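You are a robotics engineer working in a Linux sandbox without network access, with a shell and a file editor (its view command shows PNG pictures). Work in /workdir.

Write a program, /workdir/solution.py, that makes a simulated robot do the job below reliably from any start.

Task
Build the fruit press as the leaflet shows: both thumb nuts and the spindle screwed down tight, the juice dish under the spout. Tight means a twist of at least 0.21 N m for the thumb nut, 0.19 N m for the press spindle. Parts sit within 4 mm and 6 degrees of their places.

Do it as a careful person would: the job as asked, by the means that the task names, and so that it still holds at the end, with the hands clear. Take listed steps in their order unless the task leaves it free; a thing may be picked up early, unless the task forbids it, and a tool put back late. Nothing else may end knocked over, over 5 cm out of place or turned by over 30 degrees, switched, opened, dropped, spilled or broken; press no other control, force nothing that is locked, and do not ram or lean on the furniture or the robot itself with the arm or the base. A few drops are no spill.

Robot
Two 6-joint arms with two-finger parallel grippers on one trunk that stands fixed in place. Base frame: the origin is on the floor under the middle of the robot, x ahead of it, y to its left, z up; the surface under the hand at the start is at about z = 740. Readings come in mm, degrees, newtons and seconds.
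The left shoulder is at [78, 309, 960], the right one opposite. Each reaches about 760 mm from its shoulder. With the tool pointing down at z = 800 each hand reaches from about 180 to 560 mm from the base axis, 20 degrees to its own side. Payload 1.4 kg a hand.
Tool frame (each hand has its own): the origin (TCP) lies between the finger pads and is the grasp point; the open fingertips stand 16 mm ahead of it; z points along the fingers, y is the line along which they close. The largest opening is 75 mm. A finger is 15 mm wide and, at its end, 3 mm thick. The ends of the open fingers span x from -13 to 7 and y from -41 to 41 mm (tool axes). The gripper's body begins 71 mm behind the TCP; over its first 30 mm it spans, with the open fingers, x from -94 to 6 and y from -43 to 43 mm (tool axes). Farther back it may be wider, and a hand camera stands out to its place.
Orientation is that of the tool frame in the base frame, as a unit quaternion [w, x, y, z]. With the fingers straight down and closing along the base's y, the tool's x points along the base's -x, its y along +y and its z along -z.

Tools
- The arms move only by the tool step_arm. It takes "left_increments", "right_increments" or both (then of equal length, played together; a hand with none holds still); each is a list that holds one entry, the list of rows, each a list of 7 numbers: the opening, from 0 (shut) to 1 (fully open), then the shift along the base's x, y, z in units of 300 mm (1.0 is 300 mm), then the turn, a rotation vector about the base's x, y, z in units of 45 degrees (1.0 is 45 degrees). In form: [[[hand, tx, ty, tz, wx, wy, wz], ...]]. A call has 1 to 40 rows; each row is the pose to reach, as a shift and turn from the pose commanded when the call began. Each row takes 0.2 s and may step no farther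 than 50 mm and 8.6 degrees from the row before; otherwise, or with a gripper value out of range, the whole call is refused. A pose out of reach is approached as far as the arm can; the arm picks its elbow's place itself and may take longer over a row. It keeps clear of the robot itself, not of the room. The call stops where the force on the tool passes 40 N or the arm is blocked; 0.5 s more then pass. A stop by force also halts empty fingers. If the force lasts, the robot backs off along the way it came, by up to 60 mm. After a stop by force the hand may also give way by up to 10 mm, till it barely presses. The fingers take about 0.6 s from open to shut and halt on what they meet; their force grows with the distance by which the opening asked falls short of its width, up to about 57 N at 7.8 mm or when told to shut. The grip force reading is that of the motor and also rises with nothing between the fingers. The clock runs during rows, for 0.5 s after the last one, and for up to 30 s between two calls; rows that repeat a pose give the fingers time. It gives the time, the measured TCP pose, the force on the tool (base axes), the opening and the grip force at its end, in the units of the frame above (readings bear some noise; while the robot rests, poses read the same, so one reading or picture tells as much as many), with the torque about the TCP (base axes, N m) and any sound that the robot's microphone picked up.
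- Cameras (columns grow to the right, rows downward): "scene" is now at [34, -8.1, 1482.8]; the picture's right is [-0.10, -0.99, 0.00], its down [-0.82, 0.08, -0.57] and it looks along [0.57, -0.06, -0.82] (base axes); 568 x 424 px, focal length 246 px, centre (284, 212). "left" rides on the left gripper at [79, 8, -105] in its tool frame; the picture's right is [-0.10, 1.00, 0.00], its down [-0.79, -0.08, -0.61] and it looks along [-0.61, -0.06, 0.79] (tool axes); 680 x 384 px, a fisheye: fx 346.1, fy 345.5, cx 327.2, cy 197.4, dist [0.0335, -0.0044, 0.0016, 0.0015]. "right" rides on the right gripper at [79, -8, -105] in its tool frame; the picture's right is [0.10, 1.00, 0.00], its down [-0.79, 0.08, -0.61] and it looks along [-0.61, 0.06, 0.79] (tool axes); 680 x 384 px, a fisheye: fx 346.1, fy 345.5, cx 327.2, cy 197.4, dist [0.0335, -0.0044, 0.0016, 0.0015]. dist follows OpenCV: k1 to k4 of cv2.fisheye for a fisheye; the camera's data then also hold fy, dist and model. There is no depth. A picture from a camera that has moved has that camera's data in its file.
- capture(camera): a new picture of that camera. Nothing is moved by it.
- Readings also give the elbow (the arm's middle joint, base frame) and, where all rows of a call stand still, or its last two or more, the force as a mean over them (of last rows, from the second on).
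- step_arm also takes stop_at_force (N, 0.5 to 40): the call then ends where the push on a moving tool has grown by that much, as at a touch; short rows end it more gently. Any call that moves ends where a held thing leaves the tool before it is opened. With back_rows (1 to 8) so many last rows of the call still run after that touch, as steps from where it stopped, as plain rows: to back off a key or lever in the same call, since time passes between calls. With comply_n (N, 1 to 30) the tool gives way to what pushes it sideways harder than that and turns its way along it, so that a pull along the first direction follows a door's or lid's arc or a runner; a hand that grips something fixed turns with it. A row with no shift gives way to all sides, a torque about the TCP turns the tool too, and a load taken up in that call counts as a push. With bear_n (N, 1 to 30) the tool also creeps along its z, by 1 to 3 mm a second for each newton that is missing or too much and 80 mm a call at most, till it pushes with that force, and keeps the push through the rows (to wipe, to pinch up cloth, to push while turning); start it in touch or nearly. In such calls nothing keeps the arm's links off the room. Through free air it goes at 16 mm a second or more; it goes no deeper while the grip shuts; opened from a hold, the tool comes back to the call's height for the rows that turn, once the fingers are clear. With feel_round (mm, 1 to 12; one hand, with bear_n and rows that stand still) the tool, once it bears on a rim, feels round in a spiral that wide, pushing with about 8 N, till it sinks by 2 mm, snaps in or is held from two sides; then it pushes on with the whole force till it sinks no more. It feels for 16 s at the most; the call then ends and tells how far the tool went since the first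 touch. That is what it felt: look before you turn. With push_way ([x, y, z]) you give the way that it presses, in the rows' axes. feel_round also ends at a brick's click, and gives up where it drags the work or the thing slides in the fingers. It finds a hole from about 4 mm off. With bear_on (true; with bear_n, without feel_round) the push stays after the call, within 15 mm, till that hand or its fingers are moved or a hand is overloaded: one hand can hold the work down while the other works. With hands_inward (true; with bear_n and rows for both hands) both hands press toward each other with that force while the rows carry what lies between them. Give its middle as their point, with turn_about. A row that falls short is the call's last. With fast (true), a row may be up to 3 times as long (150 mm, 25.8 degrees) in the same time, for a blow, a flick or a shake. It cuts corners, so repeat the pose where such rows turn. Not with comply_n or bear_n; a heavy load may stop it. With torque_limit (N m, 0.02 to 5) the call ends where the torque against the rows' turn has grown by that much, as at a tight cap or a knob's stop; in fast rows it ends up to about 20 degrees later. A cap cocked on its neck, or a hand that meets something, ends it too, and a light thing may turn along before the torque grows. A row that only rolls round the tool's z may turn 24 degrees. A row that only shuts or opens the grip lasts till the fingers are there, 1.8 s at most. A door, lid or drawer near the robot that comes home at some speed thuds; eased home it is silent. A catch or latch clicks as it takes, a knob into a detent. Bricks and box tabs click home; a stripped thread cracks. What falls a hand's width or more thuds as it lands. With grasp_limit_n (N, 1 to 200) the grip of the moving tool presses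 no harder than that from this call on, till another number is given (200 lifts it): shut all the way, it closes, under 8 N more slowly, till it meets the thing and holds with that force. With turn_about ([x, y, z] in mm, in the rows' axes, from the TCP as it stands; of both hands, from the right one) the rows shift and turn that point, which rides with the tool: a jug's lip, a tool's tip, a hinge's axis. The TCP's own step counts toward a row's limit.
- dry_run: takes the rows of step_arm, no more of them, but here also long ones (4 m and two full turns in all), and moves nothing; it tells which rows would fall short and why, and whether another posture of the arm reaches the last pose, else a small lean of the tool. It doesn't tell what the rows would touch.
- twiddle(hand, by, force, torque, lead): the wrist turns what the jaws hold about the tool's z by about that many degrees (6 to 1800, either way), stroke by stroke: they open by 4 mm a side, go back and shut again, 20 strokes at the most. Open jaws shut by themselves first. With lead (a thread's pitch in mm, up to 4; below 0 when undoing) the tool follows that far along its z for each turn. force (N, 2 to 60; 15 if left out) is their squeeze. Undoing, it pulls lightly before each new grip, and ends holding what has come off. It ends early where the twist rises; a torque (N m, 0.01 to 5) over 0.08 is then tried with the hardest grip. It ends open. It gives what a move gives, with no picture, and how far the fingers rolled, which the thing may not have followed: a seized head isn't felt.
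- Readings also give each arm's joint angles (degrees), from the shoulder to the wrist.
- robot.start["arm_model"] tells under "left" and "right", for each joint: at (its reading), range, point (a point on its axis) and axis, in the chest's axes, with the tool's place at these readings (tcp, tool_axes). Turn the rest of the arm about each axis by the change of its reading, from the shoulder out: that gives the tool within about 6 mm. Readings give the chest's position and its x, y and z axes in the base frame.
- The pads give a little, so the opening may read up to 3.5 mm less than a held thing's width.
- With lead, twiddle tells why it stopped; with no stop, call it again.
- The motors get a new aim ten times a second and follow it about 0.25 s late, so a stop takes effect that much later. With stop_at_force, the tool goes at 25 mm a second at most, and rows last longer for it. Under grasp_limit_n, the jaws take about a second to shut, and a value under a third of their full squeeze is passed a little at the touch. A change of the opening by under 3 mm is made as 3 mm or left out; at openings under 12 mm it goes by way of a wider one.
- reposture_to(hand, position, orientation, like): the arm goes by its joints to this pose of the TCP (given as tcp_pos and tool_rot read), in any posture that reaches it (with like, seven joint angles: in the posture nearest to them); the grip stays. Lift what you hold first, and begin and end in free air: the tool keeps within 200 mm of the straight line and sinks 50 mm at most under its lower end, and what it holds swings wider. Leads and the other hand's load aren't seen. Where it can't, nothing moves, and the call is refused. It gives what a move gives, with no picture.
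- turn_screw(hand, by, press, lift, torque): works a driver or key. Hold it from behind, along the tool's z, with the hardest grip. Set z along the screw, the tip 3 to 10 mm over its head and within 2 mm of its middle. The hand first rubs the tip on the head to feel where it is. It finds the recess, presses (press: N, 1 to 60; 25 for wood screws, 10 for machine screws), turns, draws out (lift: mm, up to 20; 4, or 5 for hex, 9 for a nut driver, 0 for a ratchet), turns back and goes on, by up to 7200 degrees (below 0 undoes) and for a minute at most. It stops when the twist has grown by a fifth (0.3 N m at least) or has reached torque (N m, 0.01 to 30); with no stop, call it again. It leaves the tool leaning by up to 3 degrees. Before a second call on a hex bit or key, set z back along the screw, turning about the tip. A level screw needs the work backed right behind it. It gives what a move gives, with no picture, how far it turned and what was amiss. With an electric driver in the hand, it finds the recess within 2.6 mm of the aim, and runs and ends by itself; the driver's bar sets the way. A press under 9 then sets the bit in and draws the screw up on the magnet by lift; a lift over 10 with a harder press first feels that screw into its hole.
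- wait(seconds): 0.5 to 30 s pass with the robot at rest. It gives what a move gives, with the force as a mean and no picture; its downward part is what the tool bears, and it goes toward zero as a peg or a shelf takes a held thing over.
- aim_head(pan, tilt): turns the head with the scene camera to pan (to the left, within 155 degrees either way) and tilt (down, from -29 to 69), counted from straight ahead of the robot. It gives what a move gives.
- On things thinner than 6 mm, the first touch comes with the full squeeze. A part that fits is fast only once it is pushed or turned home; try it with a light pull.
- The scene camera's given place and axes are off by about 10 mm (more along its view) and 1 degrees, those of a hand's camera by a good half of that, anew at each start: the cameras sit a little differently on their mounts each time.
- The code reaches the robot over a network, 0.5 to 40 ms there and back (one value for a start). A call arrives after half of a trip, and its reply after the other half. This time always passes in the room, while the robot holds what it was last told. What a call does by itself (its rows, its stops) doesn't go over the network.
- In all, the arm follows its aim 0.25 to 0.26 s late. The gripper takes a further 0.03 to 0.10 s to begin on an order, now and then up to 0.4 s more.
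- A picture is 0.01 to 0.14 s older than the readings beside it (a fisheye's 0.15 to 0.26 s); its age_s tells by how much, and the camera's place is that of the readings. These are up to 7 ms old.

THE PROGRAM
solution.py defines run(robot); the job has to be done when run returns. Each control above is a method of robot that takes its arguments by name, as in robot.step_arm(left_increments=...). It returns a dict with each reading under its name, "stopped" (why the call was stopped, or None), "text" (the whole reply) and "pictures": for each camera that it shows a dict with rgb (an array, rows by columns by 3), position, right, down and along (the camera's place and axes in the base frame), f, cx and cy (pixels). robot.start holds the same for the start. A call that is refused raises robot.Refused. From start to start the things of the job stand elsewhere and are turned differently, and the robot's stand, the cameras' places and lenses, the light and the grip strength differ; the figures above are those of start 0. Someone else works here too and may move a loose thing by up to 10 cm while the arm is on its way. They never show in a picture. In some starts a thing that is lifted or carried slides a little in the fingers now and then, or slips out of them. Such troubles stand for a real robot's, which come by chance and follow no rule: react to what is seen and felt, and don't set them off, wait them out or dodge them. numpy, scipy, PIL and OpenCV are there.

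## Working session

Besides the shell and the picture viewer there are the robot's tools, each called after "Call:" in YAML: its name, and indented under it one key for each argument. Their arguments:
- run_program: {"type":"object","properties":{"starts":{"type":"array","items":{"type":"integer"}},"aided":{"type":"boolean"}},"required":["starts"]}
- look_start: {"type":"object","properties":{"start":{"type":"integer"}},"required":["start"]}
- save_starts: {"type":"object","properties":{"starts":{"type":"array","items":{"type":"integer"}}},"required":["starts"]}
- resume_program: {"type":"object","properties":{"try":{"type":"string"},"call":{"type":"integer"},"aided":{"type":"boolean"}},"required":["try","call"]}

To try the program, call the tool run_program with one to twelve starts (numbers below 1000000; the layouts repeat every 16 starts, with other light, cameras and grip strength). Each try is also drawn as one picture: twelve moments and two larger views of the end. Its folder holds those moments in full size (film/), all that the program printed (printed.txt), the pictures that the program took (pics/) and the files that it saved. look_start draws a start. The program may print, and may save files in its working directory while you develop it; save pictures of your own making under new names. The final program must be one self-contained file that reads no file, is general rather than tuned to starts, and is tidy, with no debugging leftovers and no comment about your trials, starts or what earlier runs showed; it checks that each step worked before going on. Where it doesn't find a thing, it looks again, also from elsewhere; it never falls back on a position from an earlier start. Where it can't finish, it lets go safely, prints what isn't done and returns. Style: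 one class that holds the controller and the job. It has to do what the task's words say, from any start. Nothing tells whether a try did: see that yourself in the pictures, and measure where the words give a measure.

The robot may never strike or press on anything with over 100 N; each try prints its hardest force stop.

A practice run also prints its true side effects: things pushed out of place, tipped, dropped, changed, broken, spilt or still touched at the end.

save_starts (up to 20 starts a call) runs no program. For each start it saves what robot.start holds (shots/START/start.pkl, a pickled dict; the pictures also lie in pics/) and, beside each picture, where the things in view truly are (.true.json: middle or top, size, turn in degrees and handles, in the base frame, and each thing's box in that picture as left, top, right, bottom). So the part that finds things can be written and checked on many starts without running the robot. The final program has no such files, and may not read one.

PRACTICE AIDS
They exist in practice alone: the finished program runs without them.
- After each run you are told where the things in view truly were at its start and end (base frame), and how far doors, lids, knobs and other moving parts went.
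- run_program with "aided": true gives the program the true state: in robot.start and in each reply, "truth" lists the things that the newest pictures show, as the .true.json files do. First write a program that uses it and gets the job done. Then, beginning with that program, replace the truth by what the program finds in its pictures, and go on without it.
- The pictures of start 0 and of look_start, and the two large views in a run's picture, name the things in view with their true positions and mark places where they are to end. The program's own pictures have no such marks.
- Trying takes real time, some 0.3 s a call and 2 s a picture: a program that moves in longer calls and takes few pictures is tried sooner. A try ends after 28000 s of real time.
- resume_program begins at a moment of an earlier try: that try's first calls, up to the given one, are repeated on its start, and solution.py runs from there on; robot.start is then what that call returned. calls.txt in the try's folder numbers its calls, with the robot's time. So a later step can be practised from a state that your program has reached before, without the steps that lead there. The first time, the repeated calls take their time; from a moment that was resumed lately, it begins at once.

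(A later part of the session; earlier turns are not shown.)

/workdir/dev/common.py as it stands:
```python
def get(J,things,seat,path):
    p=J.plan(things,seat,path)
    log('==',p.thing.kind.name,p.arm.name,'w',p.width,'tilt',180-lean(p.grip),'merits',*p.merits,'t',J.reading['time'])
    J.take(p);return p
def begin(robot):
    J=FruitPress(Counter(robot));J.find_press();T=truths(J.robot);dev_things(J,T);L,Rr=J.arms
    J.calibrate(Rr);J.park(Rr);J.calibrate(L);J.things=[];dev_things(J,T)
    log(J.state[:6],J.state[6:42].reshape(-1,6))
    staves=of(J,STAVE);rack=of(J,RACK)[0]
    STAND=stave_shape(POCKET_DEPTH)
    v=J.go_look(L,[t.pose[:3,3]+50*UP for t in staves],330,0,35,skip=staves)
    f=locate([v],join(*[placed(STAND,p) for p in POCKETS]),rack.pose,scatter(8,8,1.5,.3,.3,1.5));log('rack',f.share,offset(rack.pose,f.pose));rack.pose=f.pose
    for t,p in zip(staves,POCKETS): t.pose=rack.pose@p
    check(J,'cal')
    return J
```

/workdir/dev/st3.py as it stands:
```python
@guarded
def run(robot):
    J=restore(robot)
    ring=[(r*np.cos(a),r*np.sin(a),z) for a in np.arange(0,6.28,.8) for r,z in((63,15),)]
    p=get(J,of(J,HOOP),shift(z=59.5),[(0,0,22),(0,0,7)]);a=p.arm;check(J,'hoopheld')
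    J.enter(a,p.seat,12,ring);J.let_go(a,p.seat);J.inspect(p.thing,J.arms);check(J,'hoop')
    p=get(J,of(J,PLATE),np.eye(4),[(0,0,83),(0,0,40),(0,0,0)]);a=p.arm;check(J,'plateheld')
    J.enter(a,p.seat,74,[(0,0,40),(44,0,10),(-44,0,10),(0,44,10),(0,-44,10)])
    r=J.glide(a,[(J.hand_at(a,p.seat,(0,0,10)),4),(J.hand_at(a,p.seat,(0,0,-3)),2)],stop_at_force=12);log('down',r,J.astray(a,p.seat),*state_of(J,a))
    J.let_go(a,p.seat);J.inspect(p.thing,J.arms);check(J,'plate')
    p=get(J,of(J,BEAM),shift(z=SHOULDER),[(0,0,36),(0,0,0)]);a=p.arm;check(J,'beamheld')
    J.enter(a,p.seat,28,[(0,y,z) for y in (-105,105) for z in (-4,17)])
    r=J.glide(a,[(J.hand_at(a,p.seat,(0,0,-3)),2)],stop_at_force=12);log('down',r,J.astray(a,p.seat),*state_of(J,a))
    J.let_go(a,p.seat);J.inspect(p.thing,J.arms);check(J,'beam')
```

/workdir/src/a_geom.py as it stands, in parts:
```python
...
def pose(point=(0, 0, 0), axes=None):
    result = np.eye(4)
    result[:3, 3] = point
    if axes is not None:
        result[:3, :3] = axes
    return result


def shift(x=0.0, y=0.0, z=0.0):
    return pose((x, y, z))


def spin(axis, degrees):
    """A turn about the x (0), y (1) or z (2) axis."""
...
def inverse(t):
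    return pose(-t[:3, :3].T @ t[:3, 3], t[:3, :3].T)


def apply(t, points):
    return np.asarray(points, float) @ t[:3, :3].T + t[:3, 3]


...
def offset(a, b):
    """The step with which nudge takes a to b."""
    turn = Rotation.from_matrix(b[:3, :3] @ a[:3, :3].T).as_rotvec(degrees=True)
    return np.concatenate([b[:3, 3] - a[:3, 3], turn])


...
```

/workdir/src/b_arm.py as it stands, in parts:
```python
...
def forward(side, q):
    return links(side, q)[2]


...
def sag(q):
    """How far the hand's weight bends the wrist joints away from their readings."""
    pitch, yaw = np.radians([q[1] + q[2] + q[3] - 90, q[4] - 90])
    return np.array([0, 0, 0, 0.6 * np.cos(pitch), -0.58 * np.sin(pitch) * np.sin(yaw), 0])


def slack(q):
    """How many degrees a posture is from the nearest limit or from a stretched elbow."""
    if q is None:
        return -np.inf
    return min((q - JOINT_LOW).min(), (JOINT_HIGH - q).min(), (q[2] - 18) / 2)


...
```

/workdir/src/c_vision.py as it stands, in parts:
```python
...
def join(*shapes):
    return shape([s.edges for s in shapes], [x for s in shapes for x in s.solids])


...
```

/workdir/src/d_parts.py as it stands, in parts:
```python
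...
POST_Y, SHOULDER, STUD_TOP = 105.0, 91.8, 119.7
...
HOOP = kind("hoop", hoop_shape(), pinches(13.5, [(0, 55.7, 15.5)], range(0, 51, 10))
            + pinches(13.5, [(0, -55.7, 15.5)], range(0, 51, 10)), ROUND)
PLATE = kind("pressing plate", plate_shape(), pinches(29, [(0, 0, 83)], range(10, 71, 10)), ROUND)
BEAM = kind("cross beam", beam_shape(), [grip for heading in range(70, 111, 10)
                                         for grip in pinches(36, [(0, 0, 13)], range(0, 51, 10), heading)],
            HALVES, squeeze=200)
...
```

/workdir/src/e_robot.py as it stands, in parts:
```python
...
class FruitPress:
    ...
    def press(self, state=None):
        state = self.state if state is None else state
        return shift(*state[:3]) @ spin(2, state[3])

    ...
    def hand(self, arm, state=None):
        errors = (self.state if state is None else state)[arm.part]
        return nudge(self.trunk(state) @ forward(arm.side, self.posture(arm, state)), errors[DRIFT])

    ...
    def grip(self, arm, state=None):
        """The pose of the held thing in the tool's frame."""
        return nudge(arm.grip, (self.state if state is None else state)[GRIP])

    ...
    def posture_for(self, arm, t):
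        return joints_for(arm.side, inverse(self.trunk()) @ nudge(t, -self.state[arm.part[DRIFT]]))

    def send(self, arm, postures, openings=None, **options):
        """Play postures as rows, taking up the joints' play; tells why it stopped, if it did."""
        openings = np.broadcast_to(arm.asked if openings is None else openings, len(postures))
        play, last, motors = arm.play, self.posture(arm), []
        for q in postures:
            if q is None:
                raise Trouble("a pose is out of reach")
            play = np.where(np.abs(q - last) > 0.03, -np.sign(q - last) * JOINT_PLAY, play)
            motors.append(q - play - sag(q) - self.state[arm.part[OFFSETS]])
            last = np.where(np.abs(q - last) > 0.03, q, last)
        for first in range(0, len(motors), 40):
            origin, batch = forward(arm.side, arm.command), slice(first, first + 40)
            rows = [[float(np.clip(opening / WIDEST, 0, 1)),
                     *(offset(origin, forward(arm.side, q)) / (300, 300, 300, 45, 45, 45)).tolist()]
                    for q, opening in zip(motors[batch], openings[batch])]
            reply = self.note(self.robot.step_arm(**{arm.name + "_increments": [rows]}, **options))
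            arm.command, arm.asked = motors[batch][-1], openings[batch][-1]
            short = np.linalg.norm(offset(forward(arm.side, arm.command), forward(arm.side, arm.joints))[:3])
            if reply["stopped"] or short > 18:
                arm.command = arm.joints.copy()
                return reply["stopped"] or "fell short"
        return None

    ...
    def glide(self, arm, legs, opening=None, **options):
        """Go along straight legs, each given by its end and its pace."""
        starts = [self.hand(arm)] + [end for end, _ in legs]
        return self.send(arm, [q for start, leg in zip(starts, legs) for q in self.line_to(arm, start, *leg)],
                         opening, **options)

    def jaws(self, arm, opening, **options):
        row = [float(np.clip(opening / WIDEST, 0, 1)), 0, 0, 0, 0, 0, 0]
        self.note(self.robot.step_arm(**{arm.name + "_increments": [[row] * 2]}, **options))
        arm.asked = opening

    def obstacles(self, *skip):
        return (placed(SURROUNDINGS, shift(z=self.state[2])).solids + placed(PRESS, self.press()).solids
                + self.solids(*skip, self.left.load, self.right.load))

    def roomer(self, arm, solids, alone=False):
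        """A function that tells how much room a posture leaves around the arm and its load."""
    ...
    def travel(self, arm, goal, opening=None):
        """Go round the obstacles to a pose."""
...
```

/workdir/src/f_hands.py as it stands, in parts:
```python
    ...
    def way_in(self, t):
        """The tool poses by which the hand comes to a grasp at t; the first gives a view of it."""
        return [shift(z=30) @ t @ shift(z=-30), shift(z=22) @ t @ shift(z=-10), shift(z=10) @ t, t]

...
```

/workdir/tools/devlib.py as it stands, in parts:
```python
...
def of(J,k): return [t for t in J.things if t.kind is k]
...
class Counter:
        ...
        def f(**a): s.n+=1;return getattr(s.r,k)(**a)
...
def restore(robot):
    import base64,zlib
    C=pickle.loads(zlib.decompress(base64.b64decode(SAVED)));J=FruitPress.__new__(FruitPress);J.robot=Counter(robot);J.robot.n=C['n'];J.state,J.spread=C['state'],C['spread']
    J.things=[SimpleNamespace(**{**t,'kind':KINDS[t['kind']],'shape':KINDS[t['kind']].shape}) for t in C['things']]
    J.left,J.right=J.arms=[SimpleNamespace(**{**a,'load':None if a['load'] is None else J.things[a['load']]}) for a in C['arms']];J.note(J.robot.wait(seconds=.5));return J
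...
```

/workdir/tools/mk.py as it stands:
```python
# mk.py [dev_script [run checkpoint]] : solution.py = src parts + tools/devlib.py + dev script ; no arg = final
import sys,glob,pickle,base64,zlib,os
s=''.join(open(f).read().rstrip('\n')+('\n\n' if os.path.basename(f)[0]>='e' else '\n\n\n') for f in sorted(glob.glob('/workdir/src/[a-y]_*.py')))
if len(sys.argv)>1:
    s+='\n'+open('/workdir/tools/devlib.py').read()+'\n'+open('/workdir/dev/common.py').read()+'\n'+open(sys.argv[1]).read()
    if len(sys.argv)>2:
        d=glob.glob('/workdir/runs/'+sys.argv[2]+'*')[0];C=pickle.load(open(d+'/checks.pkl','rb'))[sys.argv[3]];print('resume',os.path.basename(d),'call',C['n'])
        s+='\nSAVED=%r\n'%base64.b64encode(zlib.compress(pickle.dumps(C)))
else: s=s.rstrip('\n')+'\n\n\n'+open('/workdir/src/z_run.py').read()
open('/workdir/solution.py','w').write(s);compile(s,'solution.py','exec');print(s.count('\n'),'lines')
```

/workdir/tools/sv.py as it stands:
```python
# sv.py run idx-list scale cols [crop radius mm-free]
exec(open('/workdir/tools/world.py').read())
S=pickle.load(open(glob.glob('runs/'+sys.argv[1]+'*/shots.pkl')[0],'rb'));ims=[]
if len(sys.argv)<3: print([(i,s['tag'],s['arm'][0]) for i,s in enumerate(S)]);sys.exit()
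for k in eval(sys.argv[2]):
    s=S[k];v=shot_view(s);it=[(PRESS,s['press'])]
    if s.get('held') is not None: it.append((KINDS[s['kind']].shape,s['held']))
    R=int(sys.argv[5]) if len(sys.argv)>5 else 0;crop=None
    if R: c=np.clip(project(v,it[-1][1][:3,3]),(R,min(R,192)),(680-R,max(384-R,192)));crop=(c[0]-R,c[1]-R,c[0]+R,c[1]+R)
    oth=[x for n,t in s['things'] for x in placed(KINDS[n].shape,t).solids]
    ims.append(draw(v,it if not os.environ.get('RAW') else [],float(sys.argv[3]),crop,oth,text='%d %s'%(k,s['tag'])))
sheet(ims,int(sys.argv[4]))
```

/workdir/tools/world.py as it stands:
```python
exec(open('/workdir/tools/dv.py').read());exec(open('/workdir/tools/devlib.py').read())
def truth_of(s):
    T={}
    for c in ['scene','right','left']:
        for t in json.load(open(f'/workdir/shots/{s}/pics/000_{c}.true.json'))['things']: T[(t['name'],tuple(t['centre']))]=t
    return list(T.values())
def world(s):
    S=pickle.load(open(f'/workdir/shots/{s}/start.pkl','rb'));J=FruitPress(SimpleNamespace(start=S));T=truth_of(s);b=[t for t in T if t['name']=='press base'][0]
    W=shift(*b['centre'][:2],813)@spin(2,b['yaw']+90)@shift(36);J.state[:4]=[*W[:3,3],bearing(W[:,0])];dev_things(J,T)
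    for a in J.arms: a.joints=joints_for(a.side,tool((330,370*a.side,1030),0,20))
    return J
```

```bash
cd /workdir && cat runs/020*/out.txt | cut -c1-170 | head -70
```

```text
== hoop left w 13.50 tilt 0.00 merits 7 1.72 t 516.90
sight hoop True 1.00 [ 3.19 -2.15 -1.94 -0.12  0.39 -0.  ] #0
at grasp [ 1.43  1.13  0.94  0.06 -0.1  -0.01]
shut [ 0.4   0.97 -0.04 -0.04  0.11 -0.  ] F [ 0.  -0.2  1.6] T [0.17 0.04 0.01] w 11.40 31.60
lifted F [-0.6  0.4 -2.7] T [ 0.06  0.07 -0.03] w 11.20 30.60
CHECK hoopheld call 282 t 536.40
 see left True 0.78 123 True 0.71 53 grip [-4.06  1.01 -4.33  3.59 -0.1  -0.81] sd [0.46 0.36 0.64] #1
 see right True 0.76 65 True 0.92 77 grip [-4.1   0.83 -4.26  3.95  0.08 -0.89] sd [0.31 0.45 0.45] #2
 see right True 0.68 96 True 0.63 40 grip [-4.15  0.78 -4.07  4.04  0.07 -0.9 ] sd [0.31 0.39 0.37] #3
 see left True 0.75 137 True 0.78 57 grip [-4.    0.94 -4.29  4.07  0.12 -0.84] sd [0.25 0.27 0.32] #4
lined up [ 3.29 -0.18 11.91 -0.19 -0.8   0.12]
settled None [-1.26  1.99  6.77 -0.12  0.08  0.12] F [-0.9  0.5  0.6] T [ 0.1   0.07 -0.01] w 11.20 30.90
Traceback (most recent call last):
  File "solution.py", line 1187, in run
    try: f(robot)
         ~^^^^^^^
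  File "solution.py", line 1245, in run
    J.enter(a,p.seat,12,ring);J.let_go(a,p.seat);J.inspect(p.thing,J.arms);check(J,'hoop')
                              ~~~~~~~~^^^^^^^^^^
  File "solution.py", line 1149, in let_go
    self.glide(arm, list(zip(self.way_in(self.hand(arm))[2::-1], (3, 5, 8))))
    ~~~~~~~~~~^^^^^^^^^^^^^^^^^^^^^^^^^^^^^^^^^^^^^^^^^^^^^^^^^^^^^^^^^^^^^^^
  File "solution.py", line 860, in glide
    return self.send(arm, [q for start, leg in zip(starts, legs) for q in self.line_to(arm, start, *leg)],
           ~~~~~~~~~^^^^^^^^^^^^^^^^^^^^^^^^^^^^^^^^^^^^^^^^^^^^^^^^^^^^^^^^^^^^^^^^^^^^^^^^^^^^^^^^^^^^^^
  File "solution.py", line 834, in send
    raise Trouble("a pose is out of reach")
<run_path>.Trouble: a pose is out of reach

real 332
```

```bash
cd /workdir && timeout 100 python tools/sv.py 020 "[1,2,3,4]" 1 2; ls runs/020*/film; python -c "
import cv2,glob;f=sorted(glob.glob('runs/020*/film/*'));print(f[-3:],[cv2.imread(x).shape for x in f[-3:]])"
```

```text
00_251s.png
01_265s.png
02_296s.png
03_313s.png
04_331s.png
05_375s.png
06_396s.png
07_442s.png
08_465s.png
09_494s.png
10_554s.png
11_564s.png
['runs/020_start4/film/09_494s.png', 'runs/020_start4/film/10_554s.png', 'runs/020_start4/film/11_564s.png'] [(400, 640, 3), (400, 640, 3), (400, 640, 3)]
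```

View /workdir/view/a.png

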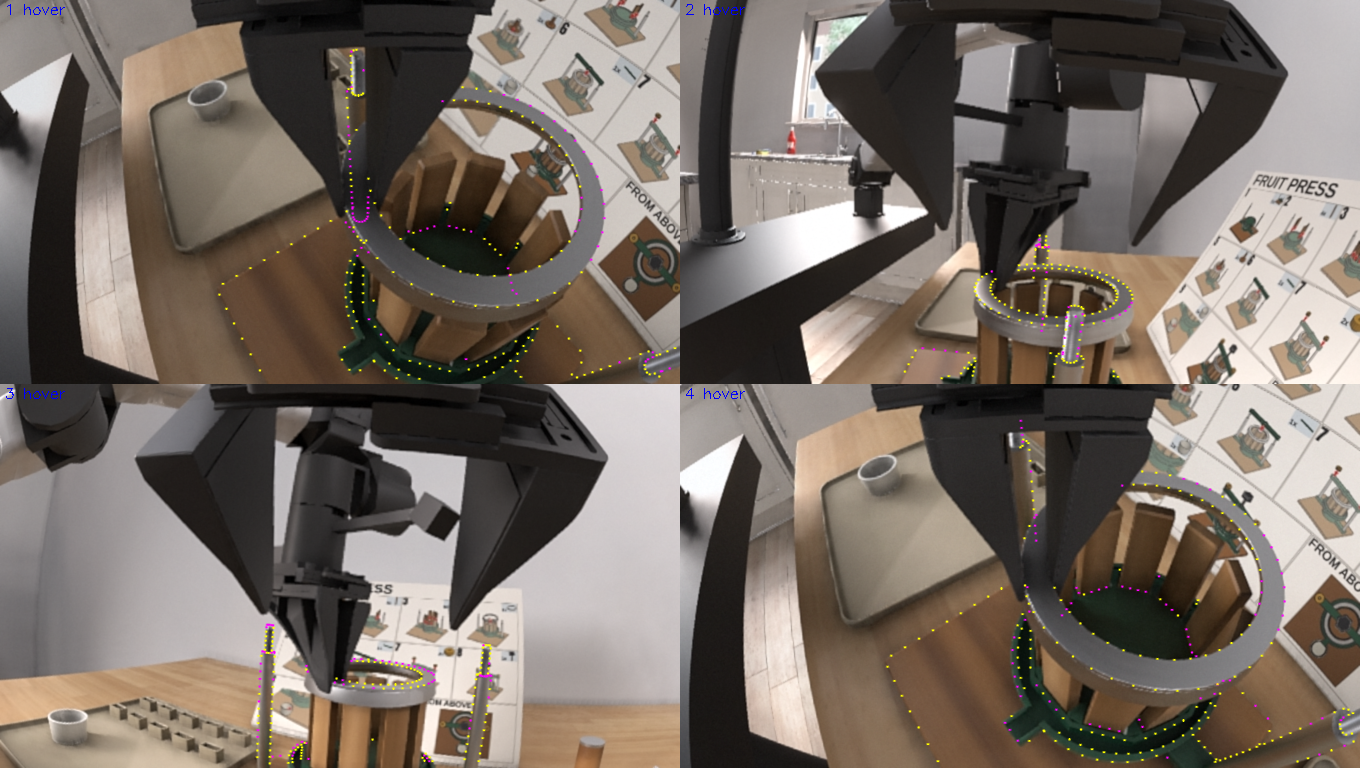

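```bash
cd /workdir && python - <<'EOF'
p='src/f_hands.py';s=open(p).read()
s=s.replace('''        self.glide(arm, list(zip(self.way_in(self.hand(arm))[2::-1], (3, 5, 8))))
''','''        self.withdraw(arm)

    def withdraw(self, arm):
        legs = zip(self.way_in(self.hand(arm))[2::-1], (3, 5, 8))
        self.glide(arm, list(itertools.takewhile(lambda leg: slack(self.posture_for(arm, leg[0])) > 0, legs)))
''')
open(p,'w').write(s)
EOF
cat >> tools/devlib.py <<'EOF'
def true_in_press(J,names=None,cam='scene'):
    T=J.robot.capture(camera=cam).get('truth');T=(T['things'] if isinstance(T,dict) else T) or []
    b=[t for t in T if t['name']=='press base']
    if not b: return 'no truth'
    b=b[0];W=inverse(shift(*b['centre'][:2],813)@spin(2,b['yaw']+90)@shift(35))
    return '; '.join('%s %s t%s'%(t['name'].split()[-1],apply(W,t['centre']).round(1),t.get('tilt')) for t in T if t['name']!='press base' and (t['name'].split()[-1] in names if names else t['name']!='beech stave'))
EOF
sed -i "s/J.inspect(p.thing,J.arms);check/log(true_in_press(J,[p.thing.kind.name.split()[-1]]));J.inspect(p.thing,J.arms);check/" dev/st3.py; python tools/mk.py dev/st3.py 018 staves
```

```text
resume 018_start4 call 274
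1265 lines
```

Call:
resume_program:
  try: "018_start4"
  call: 274
  aided: true

```text
start 4: the program ran to its end; ended at 725 s after 102 calls; force stops 0; side effects: none; picture: runs/021_start4/film.png
truly, at the start (base frame, mm): press base middle [407.0, -89.0, 836.0], turned -84.0 degrees; beech stave middle [520.0, 319.0, 787.0], turned -89.0 degrees; beech stave middle [521.0, 269.0, 787.0], turned -89.0 degrees; beech stave middle [522.0, 219.0, 787.0], turned -89.0 degrees; beech stave middle [523.0, 169.0, 787.0], turned -89.0 degrees; beech stave middle [524.0, 119.0, 787.0], turned -89.0 degrees; beech stave middle [455.0, 318.0, 787.0], turned -89.0 degrees; beech stave middle [456.0, 268.0, 787.0], turned -89.0 degrees; beech stave middle [457.0, 218.0, 787.0], turned -89.0 degrees; beech stave middle [458.0, 168.0, 787.0], turned -89.0 degrees; beech stave middle [459.0, 118.0, 787.0], turned -89.0 degrees; steel hoop middle [338.0, 165.0, 752.0], turned -89.0 degrees; pressing plate middle [488.0, -320.0, 789.0], turned -90.0 degrees; cross beam middle [293.0, -390.0, 753.0], turned -90.0 degrees; juice dish middle [345.0, 283.0, 761.0], turned 44.0 degrees; thumb nut middle [395.0, -308.0, 754.0], turned 92.0 degrees
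truly, at the end (base frame, mm): press base middle [407.0, -89.0, 836.0], turned -84.0 degrees; beech stave middle [391.0, -90.0, 843.0], turned 96.0 degrees; beech stave middle [405.0, -119.0, 843.0], turned -47.0 degrees; beech stave middle [479.0, -51.0, 842.0], turned -47.0 degrees; beech stave middle [491.0, -79.0, 842.0], turned -84.0 degrees; beech stave middle [485.0, -109.0, 843.0], turned -120.0 degrees; beech stave middle [399.0, -60.0, 842.0], turned 60.0 degrees; beech stave middle [421.0, -39.0, 842.0], turned -156.0 degrees; beech stave middle [432.0, -134.0, 842.0], turned -11.0 degrees; beech stave middle [452.0, -36.0, 842.0], turned -10.0 degrees; beech stave middle [463.0, -130.0, 843.0], turned -156.0 degrees; steel hoop middle [440.0, -83.0, 881.0], turned -69.0 degrees; pressing plate middle [441.0, -84.0, 858.0], turned -84.0 degrees; cross beam middle [438.0, -84.0, 928.0], turned -86.0 degrees; juice dish middle [345.0, 283.0, 761.0], turned 44.0 degrees; thumb nut middle [395.0, -308.0, 754.0], turned 92.0 degrees
```

```bash
cd /workdir && cat runs/021*/out.txt | cut -c1-170 | head -70
```

```text
== hoop left w 13.50 tilt 0.00 merits 7 1.72 t 516.90
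sight hoop True 1.00 [ 3.47 -1.97 -1.85 -0.12  0.38 -0.  ] #0
at grasp [ 0.78  1.2   0.51 -0.1  -0.21 -0.21]
shut [ 0.47  1.28  0.4  -0.03  0.03 -0.2 ] F [0.  0.7 1.5] T [ 0.07  0.07 -0.01] w 11.20 31.10
lifted F [ 2.7 -0.7 -4.2] T [ 0.    0.03 -0.04] w 11.20 31.10
CHECK hoopheld call 281 t 536.00
 see left True 0.71 113 True 0.72 54 grip [-3.88  1.27 -4.16  3.33 -0.1  -0.77] sd [0.46 0.36 0.65] #1
 see right True 0.80 68 True 0.88 77 grip [-3.99  1.02 -3.96  3.73  0.03 -0.86] sd [0.31 0.44 0.48] #2
 see right True 0.81 107 True 0.82 64 grip [-3.93  1.03 -4.01  3.73  0.13 -0.87] sd [0.3  0.35 0.4 ] #3
 see left True 0.75 134 True 0.84 61 grip [-3.89  1.07 -4.12  3.8   0.12 -0.84] sd [0.25 0.25 0.34] #4
lined up [ 1.53  0.67 12.    0.03 -0.33  0.01]
settled None [-1.39  1.31 10.84 -0.38 -0.01 -0.09] F [ 0.  -0.4  2.3] T [ 0.18  0.08 -0.01] w 11.20 30.90
 see right True 0.80 70 True 0.84 72 grip [-4.6   0.72 -4.02  4.17  0.18 -0.97] sd [0.35 0.74 0.55] #5
 see right True 0.78 107 True 0.78 60 grip [-4.47  0.68 -4.01  4.13  0.35 -0.96] sd [0.34 0.5  0.43] #6
 see left True 0.74 138 True 0.77 56 grip [-3.82  1.   -4.24  4.14  0.32 -0.85] sd [0.25 0.27 0.34] #7
lined up [ 3.87 -1.98 12.93 -0.78 -0.82 -0.02]
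settled None [-1.68  1.8   5.65 -0.09  0.33  0.04] F [-1.7  1.2  0.6] T [ 0.05  0.11 -0.03] w 11.20 30.80
hoop [-2.5  2.6 68. ] t0
inspect 0.81 137 [-1.75  1.57 -0.48 -0.32  0.36  0.  ] #8 #9
CHECK hoop call 306 t 579.50
== pressing plate right w 29 tilt 30.00 merits 7 7 t 579.50
sight pressing plate True 0.78 [ 1.22 -3.62 -1.39 -0.08 -0.39  0.07] #10
at grasp [ 0.69  1.8   2.39 -0.09 -0.16  0.02]
shut [ 0.36  1.53  0.54 -0.08  0.06  0.11] F [-0.5 -0.6  0.5] T [ 0.   -0.01  0.03] w 27.10 30.00
lifted F [-0.2  0.  -2. ] T [-0.01 -0.03 -0.01] w 27.10 30.00
CHECK plateheld call 313 t 596.80
 see right True 0.82 61 True 0.74 55 grip [-0.72  1.65  1.5  -0.13  0.2   0.06] sd [0.7  0.36 0.66] #11
 see left False 0.52 23 True 0.67 43 grip [-0.3   1.6   0.65 -0.18  0.08 -0.05] sd [0.5  0.46 0.52] #12
 see left True 0.62 134 True 0.76 67 grip [-0.25  1.59  0.79 -0.18  0.12 -0.16] sd [0.43 0.38 0.44] #13
 see right True 0.78 72 True 0.67 50 grip [-0.36  1.5   0.75 -0.16  0.07 -0.08] sd [0.37 0.27 0.37] #14
lined up [-6.43 -1.19 74.61 -0.27  1.18  0.28]
settled None [-3.39 -0.74 62.64 -0.25  0.8   0.06] F [-1.8 -1.6 -1.8] T [ 0.01  0.03 -0.03] w 27.10 30.10
down None [ 0.01 -0.15  0.49  0.09 -0.09  0.03] F [ 0.1 -0.5  1.1] T [-0.08  0.   -0.03] w 27.10 30.30
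plate [-0.7  1.4 45. ] t0
inspect 0.84 92 [ 0.66  0.29  0.22 -0.14 -0.52 -0.13] #15 #16
CHECK plate call 331 t 629.50
== cross beam right w 36 tilt 20.00 merits 5.42 7 t 629.50
sight cross beam True 0.88 [-0.74 -4.02 -0.34  0.12 -0.1  -0.38] #17
at grasp [ 0.12 -1.35  1.06 -0.17  0.18 -0.02]
shut [-0.48 -0.84  0.26 -0.17  0.18 -0.02] F [ 1.  -0.7  1.4] T [ 0.05 -0.01  0.05] w 35.10 55.30
lifted F [ 0.3  0.2 -6.5] T [-0.03 -0.05  0.01] w 35.10 55.00
CHECK beamheld call 338 t 646.70
 see right False 0.90 9 True 0.88 56 grip [ 2.   -0.14 -0.44 -0.09  0.31 -0.12] sd [0.6  0.86 0.81] #18
 see left True 0.87 72 True 0.93 111 grip [ 0.61  0.14  1.54 -1.26 -0.14  0.44] sd [0.51 0.43 0.47] #19
 see left True 0.83 48 True 0.92 92 grip [ 0.64  0.13  1.52 -1.27 -0.21  0.46] sd [0.45 0.39 0.35] #20
 see right False 0.60 6 True 0.83 53 grip [ 0.66  0.16  1.22 -1.22 -0.35  0.79] sd [0.45 0.38 0.34] #21
lined up [-6.47 -2.7  28.87 -0.02  2.82 -0.51]
settled None [-5.7  -4.24 27.25 -0.18  0.51 -0.24] F [-2.6 -1.6  2.9] T [-0.04 -0.03 -0.01] w 34.90 55.40
 see left True 0.78 57 True 0.92 109 grip [-0.14  0.23  2.31 -1.22 -1.67  1.19] sd [0.53 0.44 0.53] #22
 see left True 0.81 44 True 0.87 90 grip [-0.08  0.13  2.06 -1.03 -1.57  1.32] sd [0.44 0.38 0.37] #23
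 see right False 0.67 8 True 0.79 52 grip [-0.02  0.04  1.93 -0.9  -1.77  1.59] sd [0.4  0.35 0.34] #24
lined up [-5.76 -2.47 28.65  0.35  1.57 -0.92]
settled None [-4.7  -4.17 26.96 -0.23  0.62 -0.34] F [0.9 1.3 4.3] T [-0.07  0.03  0.01] w 34.80 55.00
 see left True 0.80 60 True 0.92 110 grip [-0.27  0.13  2.65 -0.91 -3.24  2.11] sd [0.51 0.44 0.53] #25
 see left True 0.83 48 True 0.86 83 grip [-0.14 -0.01  2.58 -0.7  -3.16  2.29] sd [0.44 0.39 0.37] #26
 see right False 0.92 11 True 0.81 55 grip [-0.19 -0.08  2.4  -0.52 -3.37  2.57] sd [0.39 0.36 0.34] #27
lined up [-5.68 -2.28 28.01  0.4   1.46 -1.16]
settled None [-2.19 -1.79 16.1  -0.74  0.62  0.08] F [2.1 0.7 0.5] T [-0.19 -0.03  0.01] w 34.60 55.30
down None [-1.87 -1.19 13.32 -0.06 -0.99  0.22] F [-1.4  1.   7.9] T [-0.25 -0.22  0.06] w 34.60 55.00
beam [ -3.6   1.7 115. ] t7
inspect 0.28 57 [ 0.92  0.29  3.07 -0.41  0.43  0.09] #28 #29
CHECK beam call 376 t 723.70
real 467
```

```bash
cd /workdir
cat > dev/sag.py <<'EOF'
@guarded
def run(robot):
    J=restore(robot);D=[];R=np.random.default_rng(2)
    def tour(a,seat,name):
        for k in range(14):
            t=J.press()@shift(*R.uniform((-70,-50,0),(20,50,30)))@seat@spin(2,R.uniform(-12,12))@inverse(J.grip(a))
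            if slack(J.posture_for(a,t))<6 or slack(J.posture_for(a,shift(z=12)@t))<4: continue
            J.travel(a,shift(z=12)@t);D.append((name,'t',a.side,a.command.copy(),a.joints.copy(),J.grip(a)))
            J.glide(a,[(t,3)]);D.append((name,'g',a.side,a.command.copy(),a.joints.copy(),J.grip(a)))
        pickle.dump(D,open('sag.pkl','wb'))
    for k,seat in((BEAM,shift(z=150)),(PLATE,shift(z=135)),(HOOP,shift(-30,0,135))):
        p=get(J,of(J,k),{BEAM:shift(z=SHOULDER),PLATE:np.eye(4),HOOP:shift(-30,0,150)}[k],[(0,0,20)]);a=p.arm;back=shift(z=-29)@J.hand(a);was=p.thing.pose
        tour(a,seat@pose(axes=p.seat[:3,:3]),k.name)
        J.travel(a,shift(z=40)@back);J.glide(a,[(back,3)]);J.jaws(a,a.opening+12);a.load=None;p.thing.pose=was;J.withdraw(a)
EOF
python tools/mk.py dev/sag.py 014 cal
```

```text
resume 014_start4 call 34
1265 lines
```

Call:
resume_program:
  try: "014_start4"
  call: 34

```text
start 4: the program ran to its end; ended at 48 s after 1 calls; force stops 0; side effects: none; picture: runs/022_start4/film.png
truly, at the start (base frame, mm): press base middle [407.0, -89.0, 836.0], turned -84.0 degrees; beech stave middle [520.0, 319.0, 787.0], turned -89.0 degrees; beech stave middle [521.0, 269.0, 787.0], turned -89.0 degrees; beech stave middle [522.0, 219.0, 787.0], turned -89.0 degrees; beech stave middle [523.0, 169.0, 787.0], turned -89.0 degrees; beech stave middle [524.0, 119.0, 787.0], turned -89.0 degrees; beech stave middle [455.0, 318.0, 787.0], turned -89.0 degrees; beech stave middle [456.0, 268.0, 787.0], turned -89.0 degrees; beech stave middle [457.0, 218.0, 787.0], turned -89.0 degrees; beech stave middle [458.0, 168.0, 787.0], turned -89.0 degrees; beech stave middle [459.0, 118.0, 787.0], turned -89.0 degrees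; steel hoop middle [338.0, 165.0, 752.0], turned -89.0 degrees; pressing plate middle [488.0, -320.0, 789.0], turned -90.0 degrees; cross beam middle [293.0, -390.0, 753.0], turned -90.0 degrees; juice dish middle [345.0, 283.0, 761.0], turned 44.0 degrees; thumb nut middle [395.0, -308.0, 754.0], turned 92.0 degrees
truly, at the end (base frame, mm): press base middle [407.0, -89.0, 836.0], turned -84.0 degrees; beech stave middle [520.0, 319.0, 787.0], turned -89.0 degrees; beech stave middle [521.0, 269.0, 787.0], turned -89.0 degrees; beech stave middle [522.0, 219.0, 787.0], turned -89.0 degrees; beech stave middle [523.0, 169.0, 787.0], turned -89.0 degrees; beech stave middle [524.0, 119.0, 787.0], turned -89.0 degrees; beech stave middle [455.0, 318.0, 787.0], turned -89.0 degrees; beech stave middle [456.0, 268.0, 787.0], turned -89.0 degrees; beech stave middle [457.0, 218.0, 787.0], turned -89.0 degrees; beech stave middle [458.0, 168.0, 787.0], turned -89.0 degrees; beech stave middle [459.0, 118.0, 787.0], turned -89.0 degrees; steel hoop middle [338.0, 165.0, 752.0], turned -89.0 degrees; pressing plate middle [488.0, -320.0, 789.0], turned -90.0 degrees; cross beam middle [293.0, -390.0, 753.0], turned -90.0 degrees; juice dish middle [345.0, 283.0, 761.0], turned 44.0 degrees; thumb nut middle [395.0, -308.0, 754.0], turned 92.0 degrees
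Traceback (most recent call last):
  File "solution.py", line 1191, in run
    try: f(robot)
         ~^^^^^^^
  File "solution.py", line 1261, in run
    p=get(J,of(J,k),{BEAM:shift(z=SHOULDER),PLATE:np.eye(4),HOOP:shift(-30,0,150)}[k],[(0,0,20)]);a=p.arm;back=shift(z=-29)@J.hand(a);was=p.thing.pose
                    ^^^^^^^^^^^^^^^^^^^^^^^^^^^^^^^^^^^^^^^^^^^^^^^^^^^^^^^^^^^^^^
TypeError: unhashable type: 'types.SimpleNamespace'
```

```bash
cd /workdir && cat > /tmp/b.py <<'EOF'
exec(open('/workdir/tools/dv.py').read())
D=pickle.load(open(glob.glob('runs/022*/sag.pkl')[0],'rb'))
COM={'cross beam':8,'pressing plate':30,'hoop':9};G={}
for n,k,side,c,r,g in D:
    h=lambda q:apply(forward(side,q)@g,(0,0,COM[n]))[2]
    tq=np.array([(h(r+.01*e)-h(r))*100 for e in np.eye(6)])*180/np.pi/1000 # Nm per N
    G.setdefault((n,k),[]).append((tq,c-r,offset(forward(side,c),forward(side,r))))
for key,v in G.items():
    T,E,O=map(np.array,zip(*v));print(key,len(T),'lever',T.mean(0),'err',E.mean(0),'sd',E.std(0),'\n    deg/m',(T*E).sum(0)[1:]/(T*T).sum(0)[1:],'cart',O.mean(0),O.std(0)[:3])
EOF
python /tmp/b.py; grep -v '^ see' runs/022*/out.txt | tail -22 | cut -c1-150
```

```text
Traceback (most recent call last):
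  File "solution.py", line 1191, in run
    try: f(robot)
         ~^^^^^^^
  File "solution.py", line 1261, in run
    p=get(J,of(J,k),{BEAM:shift(z=SHOULDER),PLATE:np.eye(4),HOOP:shift(-30,0,150)}[k],[(0,0,20)]);a=p.arm;back=shift(z=-29)@J.hand(a);was=p.thing.pose
                    ^^^^^^^^^^^^^^^^^^^^^^^^^^^^^^^^^^^^^^^^^^^^^^^^^^^^^^^^^^^^^^
TypeError: unhashable type: 'types.SimpleNamespace'

real 1Traceback (most recent call last):
  File "/tmp/b.py", line 2, in <module>
    D=pickle.load(open(glob.glob('runs/022*/sag.pkl')[0],'rb'))
                       ~~~~~~~~~~~~~~~~~~~~~~~~~~~~~~^^^
IndexError: list index out of range
```

```bash
cd /workdir && python - <<'EOF'
s=open('dev/sag.py').read()
s=s.replace("{BEAM:shift(z=SHOULDER),PLATE:np.eye(4),HOOP:shift(-30,0,150)}[k]","shift(z=SHOULDER) if k is BEAM else np.eye(4) if k is PLATE else shift(z=60)")
s=s.replace("(HOOP,shift(-30,0,135))","(HOOP,shift(-60,0,50))")
s=s.replace("            J.travel(a,shift(z=12)@t);","            if J.roomer(a,J.obstacles())(J.posture_for(a,t),40)<10: continue\n            J.travel(a,shift(z=12)@t);")
open('dev/sag.py','w').write(s)
EOF
python tools/mk.py dev/sag.py 014 cal; sed -i 's/runs\/022/runs\/023/' /tmp/b.py
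```

```text
resume 014_start4 call 34
1266 lines
```

Call:
resume_program:
  try: "014_start4"
  call: 34

```text
start 4: the program ran to its end; ended at 124 s after 39 calls; force stops 0; side effects: none; picture: runs/023_start4/film.png
truly, at the start (base frame, mm): press base middle [407.0, -89.0, 836.0], turned -84.0 degrees; beech stave middle [520.0, 319.0, 787.0], turned -89.0 degrees; beech stave middle [521.0, 269.0, 787.0], turned -89.0 degrees; beech stave middle [522.0, 219.0, 787.0], turned -89.0 degrees; beech stave middle [523.0, 169.0, 787.0], turned -89.0 degrees; beech stave middle [524.0, 119.0, 787.0], turned -89.0 degrees; beech stave middle [455.0, 318.0, 787.0], turned -89.0 degrees; beech stave middle [456.0, 268.0, 787.0], turned -89.0 degrees; beech stave middle [457.0, 218.0, 787.0], turned -89.0 degrees; beech stave middle [458.0, 168.0, 787.0], turned -89.0 degrees; beech stave middle [459.0, 118.0, 787.0], turned -89.0 degrees; steel hoop middle [338.0, 165.0, 752.0], turned -89.0 degrees; pressing plate middle [488.0, -320.0, 789.0], turned -90.0 degrees; cross beam middle [293.0, -390.0, 753.0], turned -90.0 degrees; juice dish middle [345.0, 283.0, 761.0], turned 44.0 degrees; thumb nut middle [395.0, -308.0, 754.0], turned 92.0 degrees
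truly, at the end (base frame, mm): press base middle [407.0, -89.0, 836.0], turned -84.0 degrees; beech stave middle [520.0, 319.0, 787.0], turned -89.0 degrees; beech stave middle [521.0, 269.0, 787.0], turned -89.0 degrees; beech stave middle [522.0, 219.0, 787.0], turned -89.0 degrees; beech stave middle [523.0, 169.0, 787.0], turned -89.0 degrees; beech stave middle [524.0, 119.0, 787.0], turned -89.0 degrees; beech stave middle [455.0, 318.0, 787.0], turned -89.0 degrees; beech stave middle [456.0, 268.0, 787.0], turned -89.0 degrees; beech stave middle [457.0, 218.0, 787.0], turned -89.0 degrees; beech stave middle [458.0, 168.0, 787.0], turned -89.0 degrees; beech stave middle [459.0, 118.0, 787.0], turned -89.0 degrees; steel hoop middle [338.0, 165.0, 752.0], turned -89.0 degrees; pressing plate middle [488.0, -320.0, 789.0], turned -90.0 degrees; cross beam middle [285.0, -382.0, 753.0], turned -90.0 degrees; juice dish middle [345.0, 283.0, 761.0], turned 44.0 degrees; thumb nut middle [395.0, -308.0, 754.0], turned 92.0 degrees
is BEAM else np.eye(4) if k is PLATE else shift(z=60),[(0,0,20)]);a=p.arm;back=shift(z=-29)@J.hand(a);was=p.thing.pose
  File "solution.py", line 1237, in get
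    J.take(p);return p
    ~~~~~~^^^
  File "solution.py", line 1069, in take
    self.travel(arm, self.way_in(thing.pose @ plan.grip)[0], min(plan.width + sort.spare, WIDEST))
    ~~~~~~~~~~~^^^^^^^^^^^^^^^^^^^^^^^^^^^^^^^^^^^^^^^^^^^^^^^^^^^^^^^^^^^^^^^^^^^^^^^^^^^^^^^^^^^
  File "solution.py", line 935, in travel
    raise Trouble("the %s arm was stopped on its way" % arm.name)
<run_path>.Trouble: the right arm was stopped on its way
```

```bash
cd /workdir && python /tmp/b.py; grep -v '^ see' runs/023*/out.txt | tail -22 | cut -c1-150
```

```text
('cross beam', 't') 13 lever [ 0.   -0.4  -0.29 -0.04 -0.01 -0.  ] err [ 0.21  0.07 -0.51  0.13  0.42  0.09] sd [0.28 0.56 0.75 0.5  0.45 0.19] 
    deg/m [  -0.25    1.79   -4.27  -34.41 -134.57] cart [-0.67 -0.7  -1.64  0.2   0.43 -0.01] [1.47 1.29 4.3 ]
('cross beam', 'g') 13 lever [ 0.   -0.4  -0.29 -0.04 -0.01 -0.  ] err [ 0.3  -0.12 -0.2  -0.06  0.55  0.17] sd [0.3  0.17 0.43 0.36 0.49 0.15] 
    deg/m [   0.32    0.71    1.35  -44.19 -382.27] cart [-0.32 -0.8  -1.78  0.25  0.53  0.  ] [0.96 0.68 2.27]
sight cross beam True 0.90 [ 0.45 -3.12 -0.14  0.1  -0.04 -0.15] #0
at grasp [ 0.72 -0.52  0.81 -0.3  -0.24  0.05]
shut [ 0.06  0.23  0.29 -0.11  0.16 -0.13] F [-0.4 -0.8  0.5] T [0.09 0.11 0.01] w 35.10 55.00
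lifted F [ 0.1 -1.  -6.2] T [ 0.03 -0.03  0.01] w 35.10 54.90
== pressing plate right w 29 tilt 30.00 merits 7 7 t 119.90
Traceback (most recent call last):
  File "solution.py", line 1191, in run
    try: f(robot)
         ~^^^^^^^
  File "solution.py", line 1262, in run
    p=get(J,of(J,k),shift(z=SHOULDER) if k is BEAM else np.eye(4) if k is PLATE else shift(z=60),[(0,0,20)]);a=p.arm;back=shift(z=-29)@J.hand(a);was=p
  File "solution.py", line 1237, in get
    J.take(p);return p
    ~~~~~~^^^
  File "solution.py", line 1069, in take
    self.travel(arm, self.way_in(thing.pose @ plan.grip)[0], min(plan.width + sort.spare, WIDEST))
    ~~~~~~~~~~~^^^^^^^^^^^^^^^^^^^^^^^^^^^^^^^^^^^^^^^^^^^^^^^^^^^^^^^^^^^^^^^^^^^^^^^^^^^^^^^^^^^
  File "solution.py", line 935, in travel
    raise Trouble("the %s arm was stopped on its way" % arm.name)
<run_path>.Trouble: the right arm was stopped on its way

real 78
```

```bash
cd /workdir
cat > /tmp/b.py <<'EOF'
exec(open('/workdir/tools/dv.py').read())
D=pickle.load(open(glob.glob('runs/023*/sag.pkl')[0],'rb'))
for n,k,side,c,r,g in D: print(k,c.round(0),(r-c),offset(forward(side,c),forward(side,r)))
EOF
python /tmp/b.py; tail -8 runs/023*/calls.txt; tail -c 600 runs/023*/printed.txt
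```

```text
t [ 29.  17.  75.  69.  78. -34.] [ 0.02  1.07  1.73  0.18  0.4  -0.17] [ -4.37  -3.68 -15.57  -1.79   2.39   0.06]
g [ 29.  18.  79.  67.  79. -34.] [0. 0. 0. 0. 0. 0.] [0. 0. 0. 0. 0. 0.]
t [ 33.  27.  65.  68.  79. -29.] [ 0.02 -0.61  0.85 -0.24  0.03 -0.03] [-1.98 -1.2   0.23 -0.03 -0.02  0.04]
g [ 33.  27.  69.  65.  79. -29.] [ 0.03 -0.1   0.83 -0.15  0.   -0.08] [-2.09 -1.14 -3.39 -0.32  0.46  0.1 ]
t [ 33.  20.  72.  68.  79. -30.] [ 0.08  0.24  0.14  0.1   0.1  -0.07] [-0.65 -0.2  -2.4  -0.36  0.32  0.11]
g [ 33.  20.  76.  65.  79. -30.] [ 0.05 -0.04  0.25  0.3   0.05 -0.21] [-1.81 -1.07 -1.22 -0.35  0.33  0.23]
t [ 32.  25.  66.  72.  76. -43.] [-0.3  -0.32  0.58 -0.26 -0.7  -0.11] [-0.78 -0.65 -0.3   0.57  0.31  0.  ]
g [ 32.  25.  70.  69.  76. -43.] [-0.4   0.28 -0.07  0.09 -0.75 -0.13] [ 0.57 -0.58 -1.49  0.44  0.59 -0.07]
t [ 30.  37.  48.  76.  78. -34.] [ 0.09 -0.57  1.08 -0.49 -0.18 -0.33] [-1.7   0.26 -0.57  0.08 -0.01  0.46]
g [ 30.  36.  53.  73.  78. -34.] [ 0.1   0.35  0.44 -0.2  -0.23 -0.16] [-0.92  1.02 -4.7  -0.14  0.57  0.32]
t [ 31.  23.  66.  76.  74. -48.] [-0.66  0.43 -0.3   0.19 -0.98 -0.09] [ 1.53 -1.16 -1.29  0.64  0.72 -0.32]
g [ 31.  22.  70.  73.  75. -48.] [-0.64  0.18  0.16  0.1  -1.07 -0.21] [ 0.23 -1.51 -1.79  0.66  0.82 -0.17]
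t [ 36.  26.  65.  72.  76. -40.] [-0.38 -0.68  0.88 -0.37 -0.66 -0.28] [-0.81 -1.82  0.74  0.58  0.13  0.07]
g [ 36.  25.  69.  69.  76. -40.] [-0.32  0.1   0.05  0.22 -0.6  -0.13] [-0.4  -1.07 -0.98  0.23  0.59 -0.02]
t [ 26.  14.  82.  70.  73. -56.] [-0.79  0.38 -0.79  0.68 -1.31 -0.45] [ 1.25 -0.91  1.57  1.01  0.63 -0.09]
g [ 26.  14.  85.  68.  73. -55.] [-0.94  0.13 -0.51  0.56 -1.65 -0.41] [ 0.65 -1.08  1.89  1.35  0.7  -0.19]
t [ 33.  33.  53.  76.  77. -36.] [-0.41 -0.73  1.34 -0.85 -0.43 -0.18] [ 0.38 -2.16 -0.48  0.45 -0.05 -0.11]
g [ 33.  32.  58.  73.  77. -36.] [-0.27  0.06  0.61 -0.34 -0.38 -0.22] [ 0.37 -1.11 -3.11  0.1   0.39  0.04]
t [ 31.  26.  62.  75.  76. -40.] [ 0.04  0.45 -0.11 -0.06 -0.14  0.14] [ 0.45  1.18 -2.54 -0.01  0.36 -0.05]
g [ 31.  26.  66.  72.  77. -40.] [-0.23  0.42 -0.21  0.24 -0.31  0.02] [ 0.45 -0.65 -1.94  0.03  0.54 -0.16]
t [ 29.  37.  45.  81.  76. -43.] [-0.1  -0.72  1.34 -1.08 -0.41  0.2 ] [-0.12  0.57 -0.14  0.6  -0.14 -0.17]
g [ 29.  35.  51.  78.  76. -43.] [-0.36  0.35  0.8  -0.62 -0.68 -0.09] [ 1.02 -0.42 -5.96  0.3   0.74 -0.08]
t [ 27.  27.  64.  72.  77. -38.] [-0.05  0.18  0.39 -0.21 -0.44 -0.  ] [-0.61  0.75 -3.02  0.21  0.51  0.09]
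g [ 27.  26.  67.  69.  77. -38.] [-0.19 -0.03  0.66 -0.16 -0.4  -0.01] [-1.31 -0.96 -2.94  0.13  0.59 -0.07]
t [ 25.  13.  81.  71.  75. -46.] [-0.27 -0.03 -0.5   0.68 -0.7   0.16] [-1.33 -0.12  2.42  0.57  0.47 -0.23]
g [ 25.  12.  84.  68.  75. -46.] [-0.7  -0.11 -0.39  0.79 -1.19 -0.54] [-0.95 -1.77  2.43  0.85  0.55  0.12]
66 104.0 s step_arm
67 106.0 s step_arm
68 107.5 s step_arm
69 111.5 s step_arm
70 115.6 s step_arm
71 116.8 s step_arm
72 119.9 s step_arm
73 124.0 s step_arm
s BEAM else np.eye(4) if k is PLATE else shift(z=60),[(0,0,20)]);a=p.arm;back=shift(z=-29)@J.hand(a);was=p.thing.pose
  File "solution.py", line 1237, in get
    J.take(p);return p
    ~~~~~~^^^
  File "solution.py", line 1069, in take
    self.travel(arm, self.way_in(thing.pose @ plan.grip)[0], min(plan.width + sort.spare, WIDEST))
    ~~~~~~~~~~~^^^^^^^^^^^^^^^^^^^^^^^^^^^^^^^^^^^^^^^^^^^^^^^^^^^^^^^^^^^^^^^^^^^^^^^^^^^^^^^^^^^
  File "solution.py", line 935, in travel
    raise Trouble("the %s arm was stopped on its way" % arm.name)
<run_path>.Trouble: the right arm was stopped on its way
```

View /workdir/runs/023_start4/film/11_124s.png

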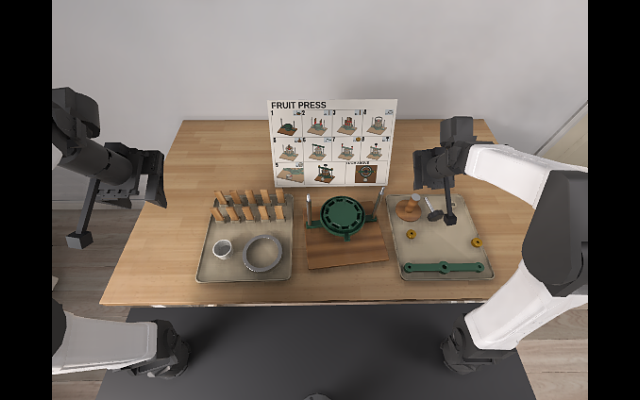

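```bash
cd /workdir && python - <<'EOF'
p='src/e_robot.py';s=open(p).read()
s=s.replace('''            short = np.linalg.norm(offset(forward(arm.side, arm.command), forward(arm.side, arm.joints))[:3])
            if reply["stopped"] or short > 18:
                arm.command = arm.joints.copy()
                return reply["stopped"] or "fell short"
''','''            if reply["stopped"]:
                arm.command = arm.joints.copy()
                return reply["stopped"]
''')
open(p,'w').write(s)
EOF
python tools/mk.py dev/sag.py 014 cal
cat > /tmp/b.py <<'EOF'
exec(open('/workdir/tools/dv.py').read())
D=pickle.load(open(glob.glob('runs/024*/sag.pkl')[0],'rb'))
COM={'cross beam':8,'pressing plate':30,'hoop':9};G={}
for n,k,side,c,r,g in D:
    h=lambda q:apply(forward(side,q)@g,(0,0,COM[n]))[2]
    tq=np.array([(h(r+.01*e)-h(r))*100 for e in np.eye(6)])*180/np.pi/1000 # Nm per N
    G.setdefault((n,k),[]).append((tq,c-r,offset(forward(side,c),forward(side,r))))
for key,v in G.items():
    T,E,O=map(np.array,zip(*v));print(key,len(T),'lever',T.mean(0),'err',E.mean(0),'sd',E.std(0),'\n    deg/m',(T*E).sum(0)[1:]/(T*T).sum(0)[1:],'cart',O.mean(0),O.std(0)[:3])
EOF
```

```text
resume 014_start4 call 34
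1265 lines
```

Call:
resume_program:
  try: "014_start4"
  call: 34

```text
start 4: the program ran to its end; ended at 254 s after 109 calls; force stops 0; side effects: none; picture: runs/024_start4/film.png
truly, at the start (base frame, mm): press base middle [407.0, -89.0, 836.0], turned -84.0 degrees; beech stave middle [520.0, 319.0, 787.0], turned -89.0 degrees; beech stave middle [521.0, 269.0, 787.0], turned -89.0 degrees; beech stave middle [522.0, 219.0, 787.0], turned -89.0 degrees; beech stave middle [523.0, 169.0, 787.0], turned -89.0 degrees; beech stave middle [524.0, 119.0, 787.0], turned -89.0 degrees; beech stave middle [455.0, 318.0, 787.0], turned -89.0 degrees; beech stave middle [456.0, 268.0, 787.0], turned -89.0 degrees; beech stave middle [457.0, 218.0, 787.0], turned -89.0 degrees; beech stave middle [458.0, 168.0, 787.0], turned -89.0 degrees; beech stave middle [459.0, 118.0, 787.0], turned -89.0 degrees; steel hoop middle [338.0, 165.0, 752.0], turned -89.0 degrees; pressing plate middle [488.0, -320.0, 789.0], turned -90.0 degrees; cross beam middle [293.0, -390.0, 753.0], turned -90.0 degrees; juice dish middle [345.0, 283.0, 761.0], turned 44.0 degrees; thumb nut middle [395.0, -308.0, 754.0], turned 92.0 degrees
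truly, at the end (base frame, mm): press base middle [407.0, -89.0, 836.0], turned -84.0 degrees; beech stave middle [520.0, 319.0, 787.0], turned -89.0 degrees; beech stave middle [521.0, 269.0, 787.0], turned -89.0 degrees; beech stave middle [522.0, 219.0, 787.0], turned -89.0 degrees; beech stave middle [523.0, 169.0, 787.0], turned -89.0 degrees; beech stave middle [524.0, 119.0, 787.0], turned -89.0 degrees; beech stave middle [455.0, 318.0, 787.0], turned -89.0 degrees; beech stave middle [456.0, 268.0, 787.0], turned -89.0 degrees; beech stave middle [457.0, 218.0, 787.0], turned -89.0 degrees; beech stave middle [458.0, 168.0, 787.0], turned -89.0 degrees; beech stave middle [459.0, 118.0, 787.0], turned -89.0 degrees; steel hoop middle [342.0, 168.0, 752.0], turned -89.0 degrees; pressing plate middle [485.0, -321.0, 789.0], turned -90.0 degrees; cross beam middle [281.0, -389.0, 753.0], turned -90.0 degrees; juice dish middle [345.0, 283.0, 761.0], turned 44.0 degrees; thumb nut middle [395.0, -308.0, 754.0], turned 92.0 degrees
```

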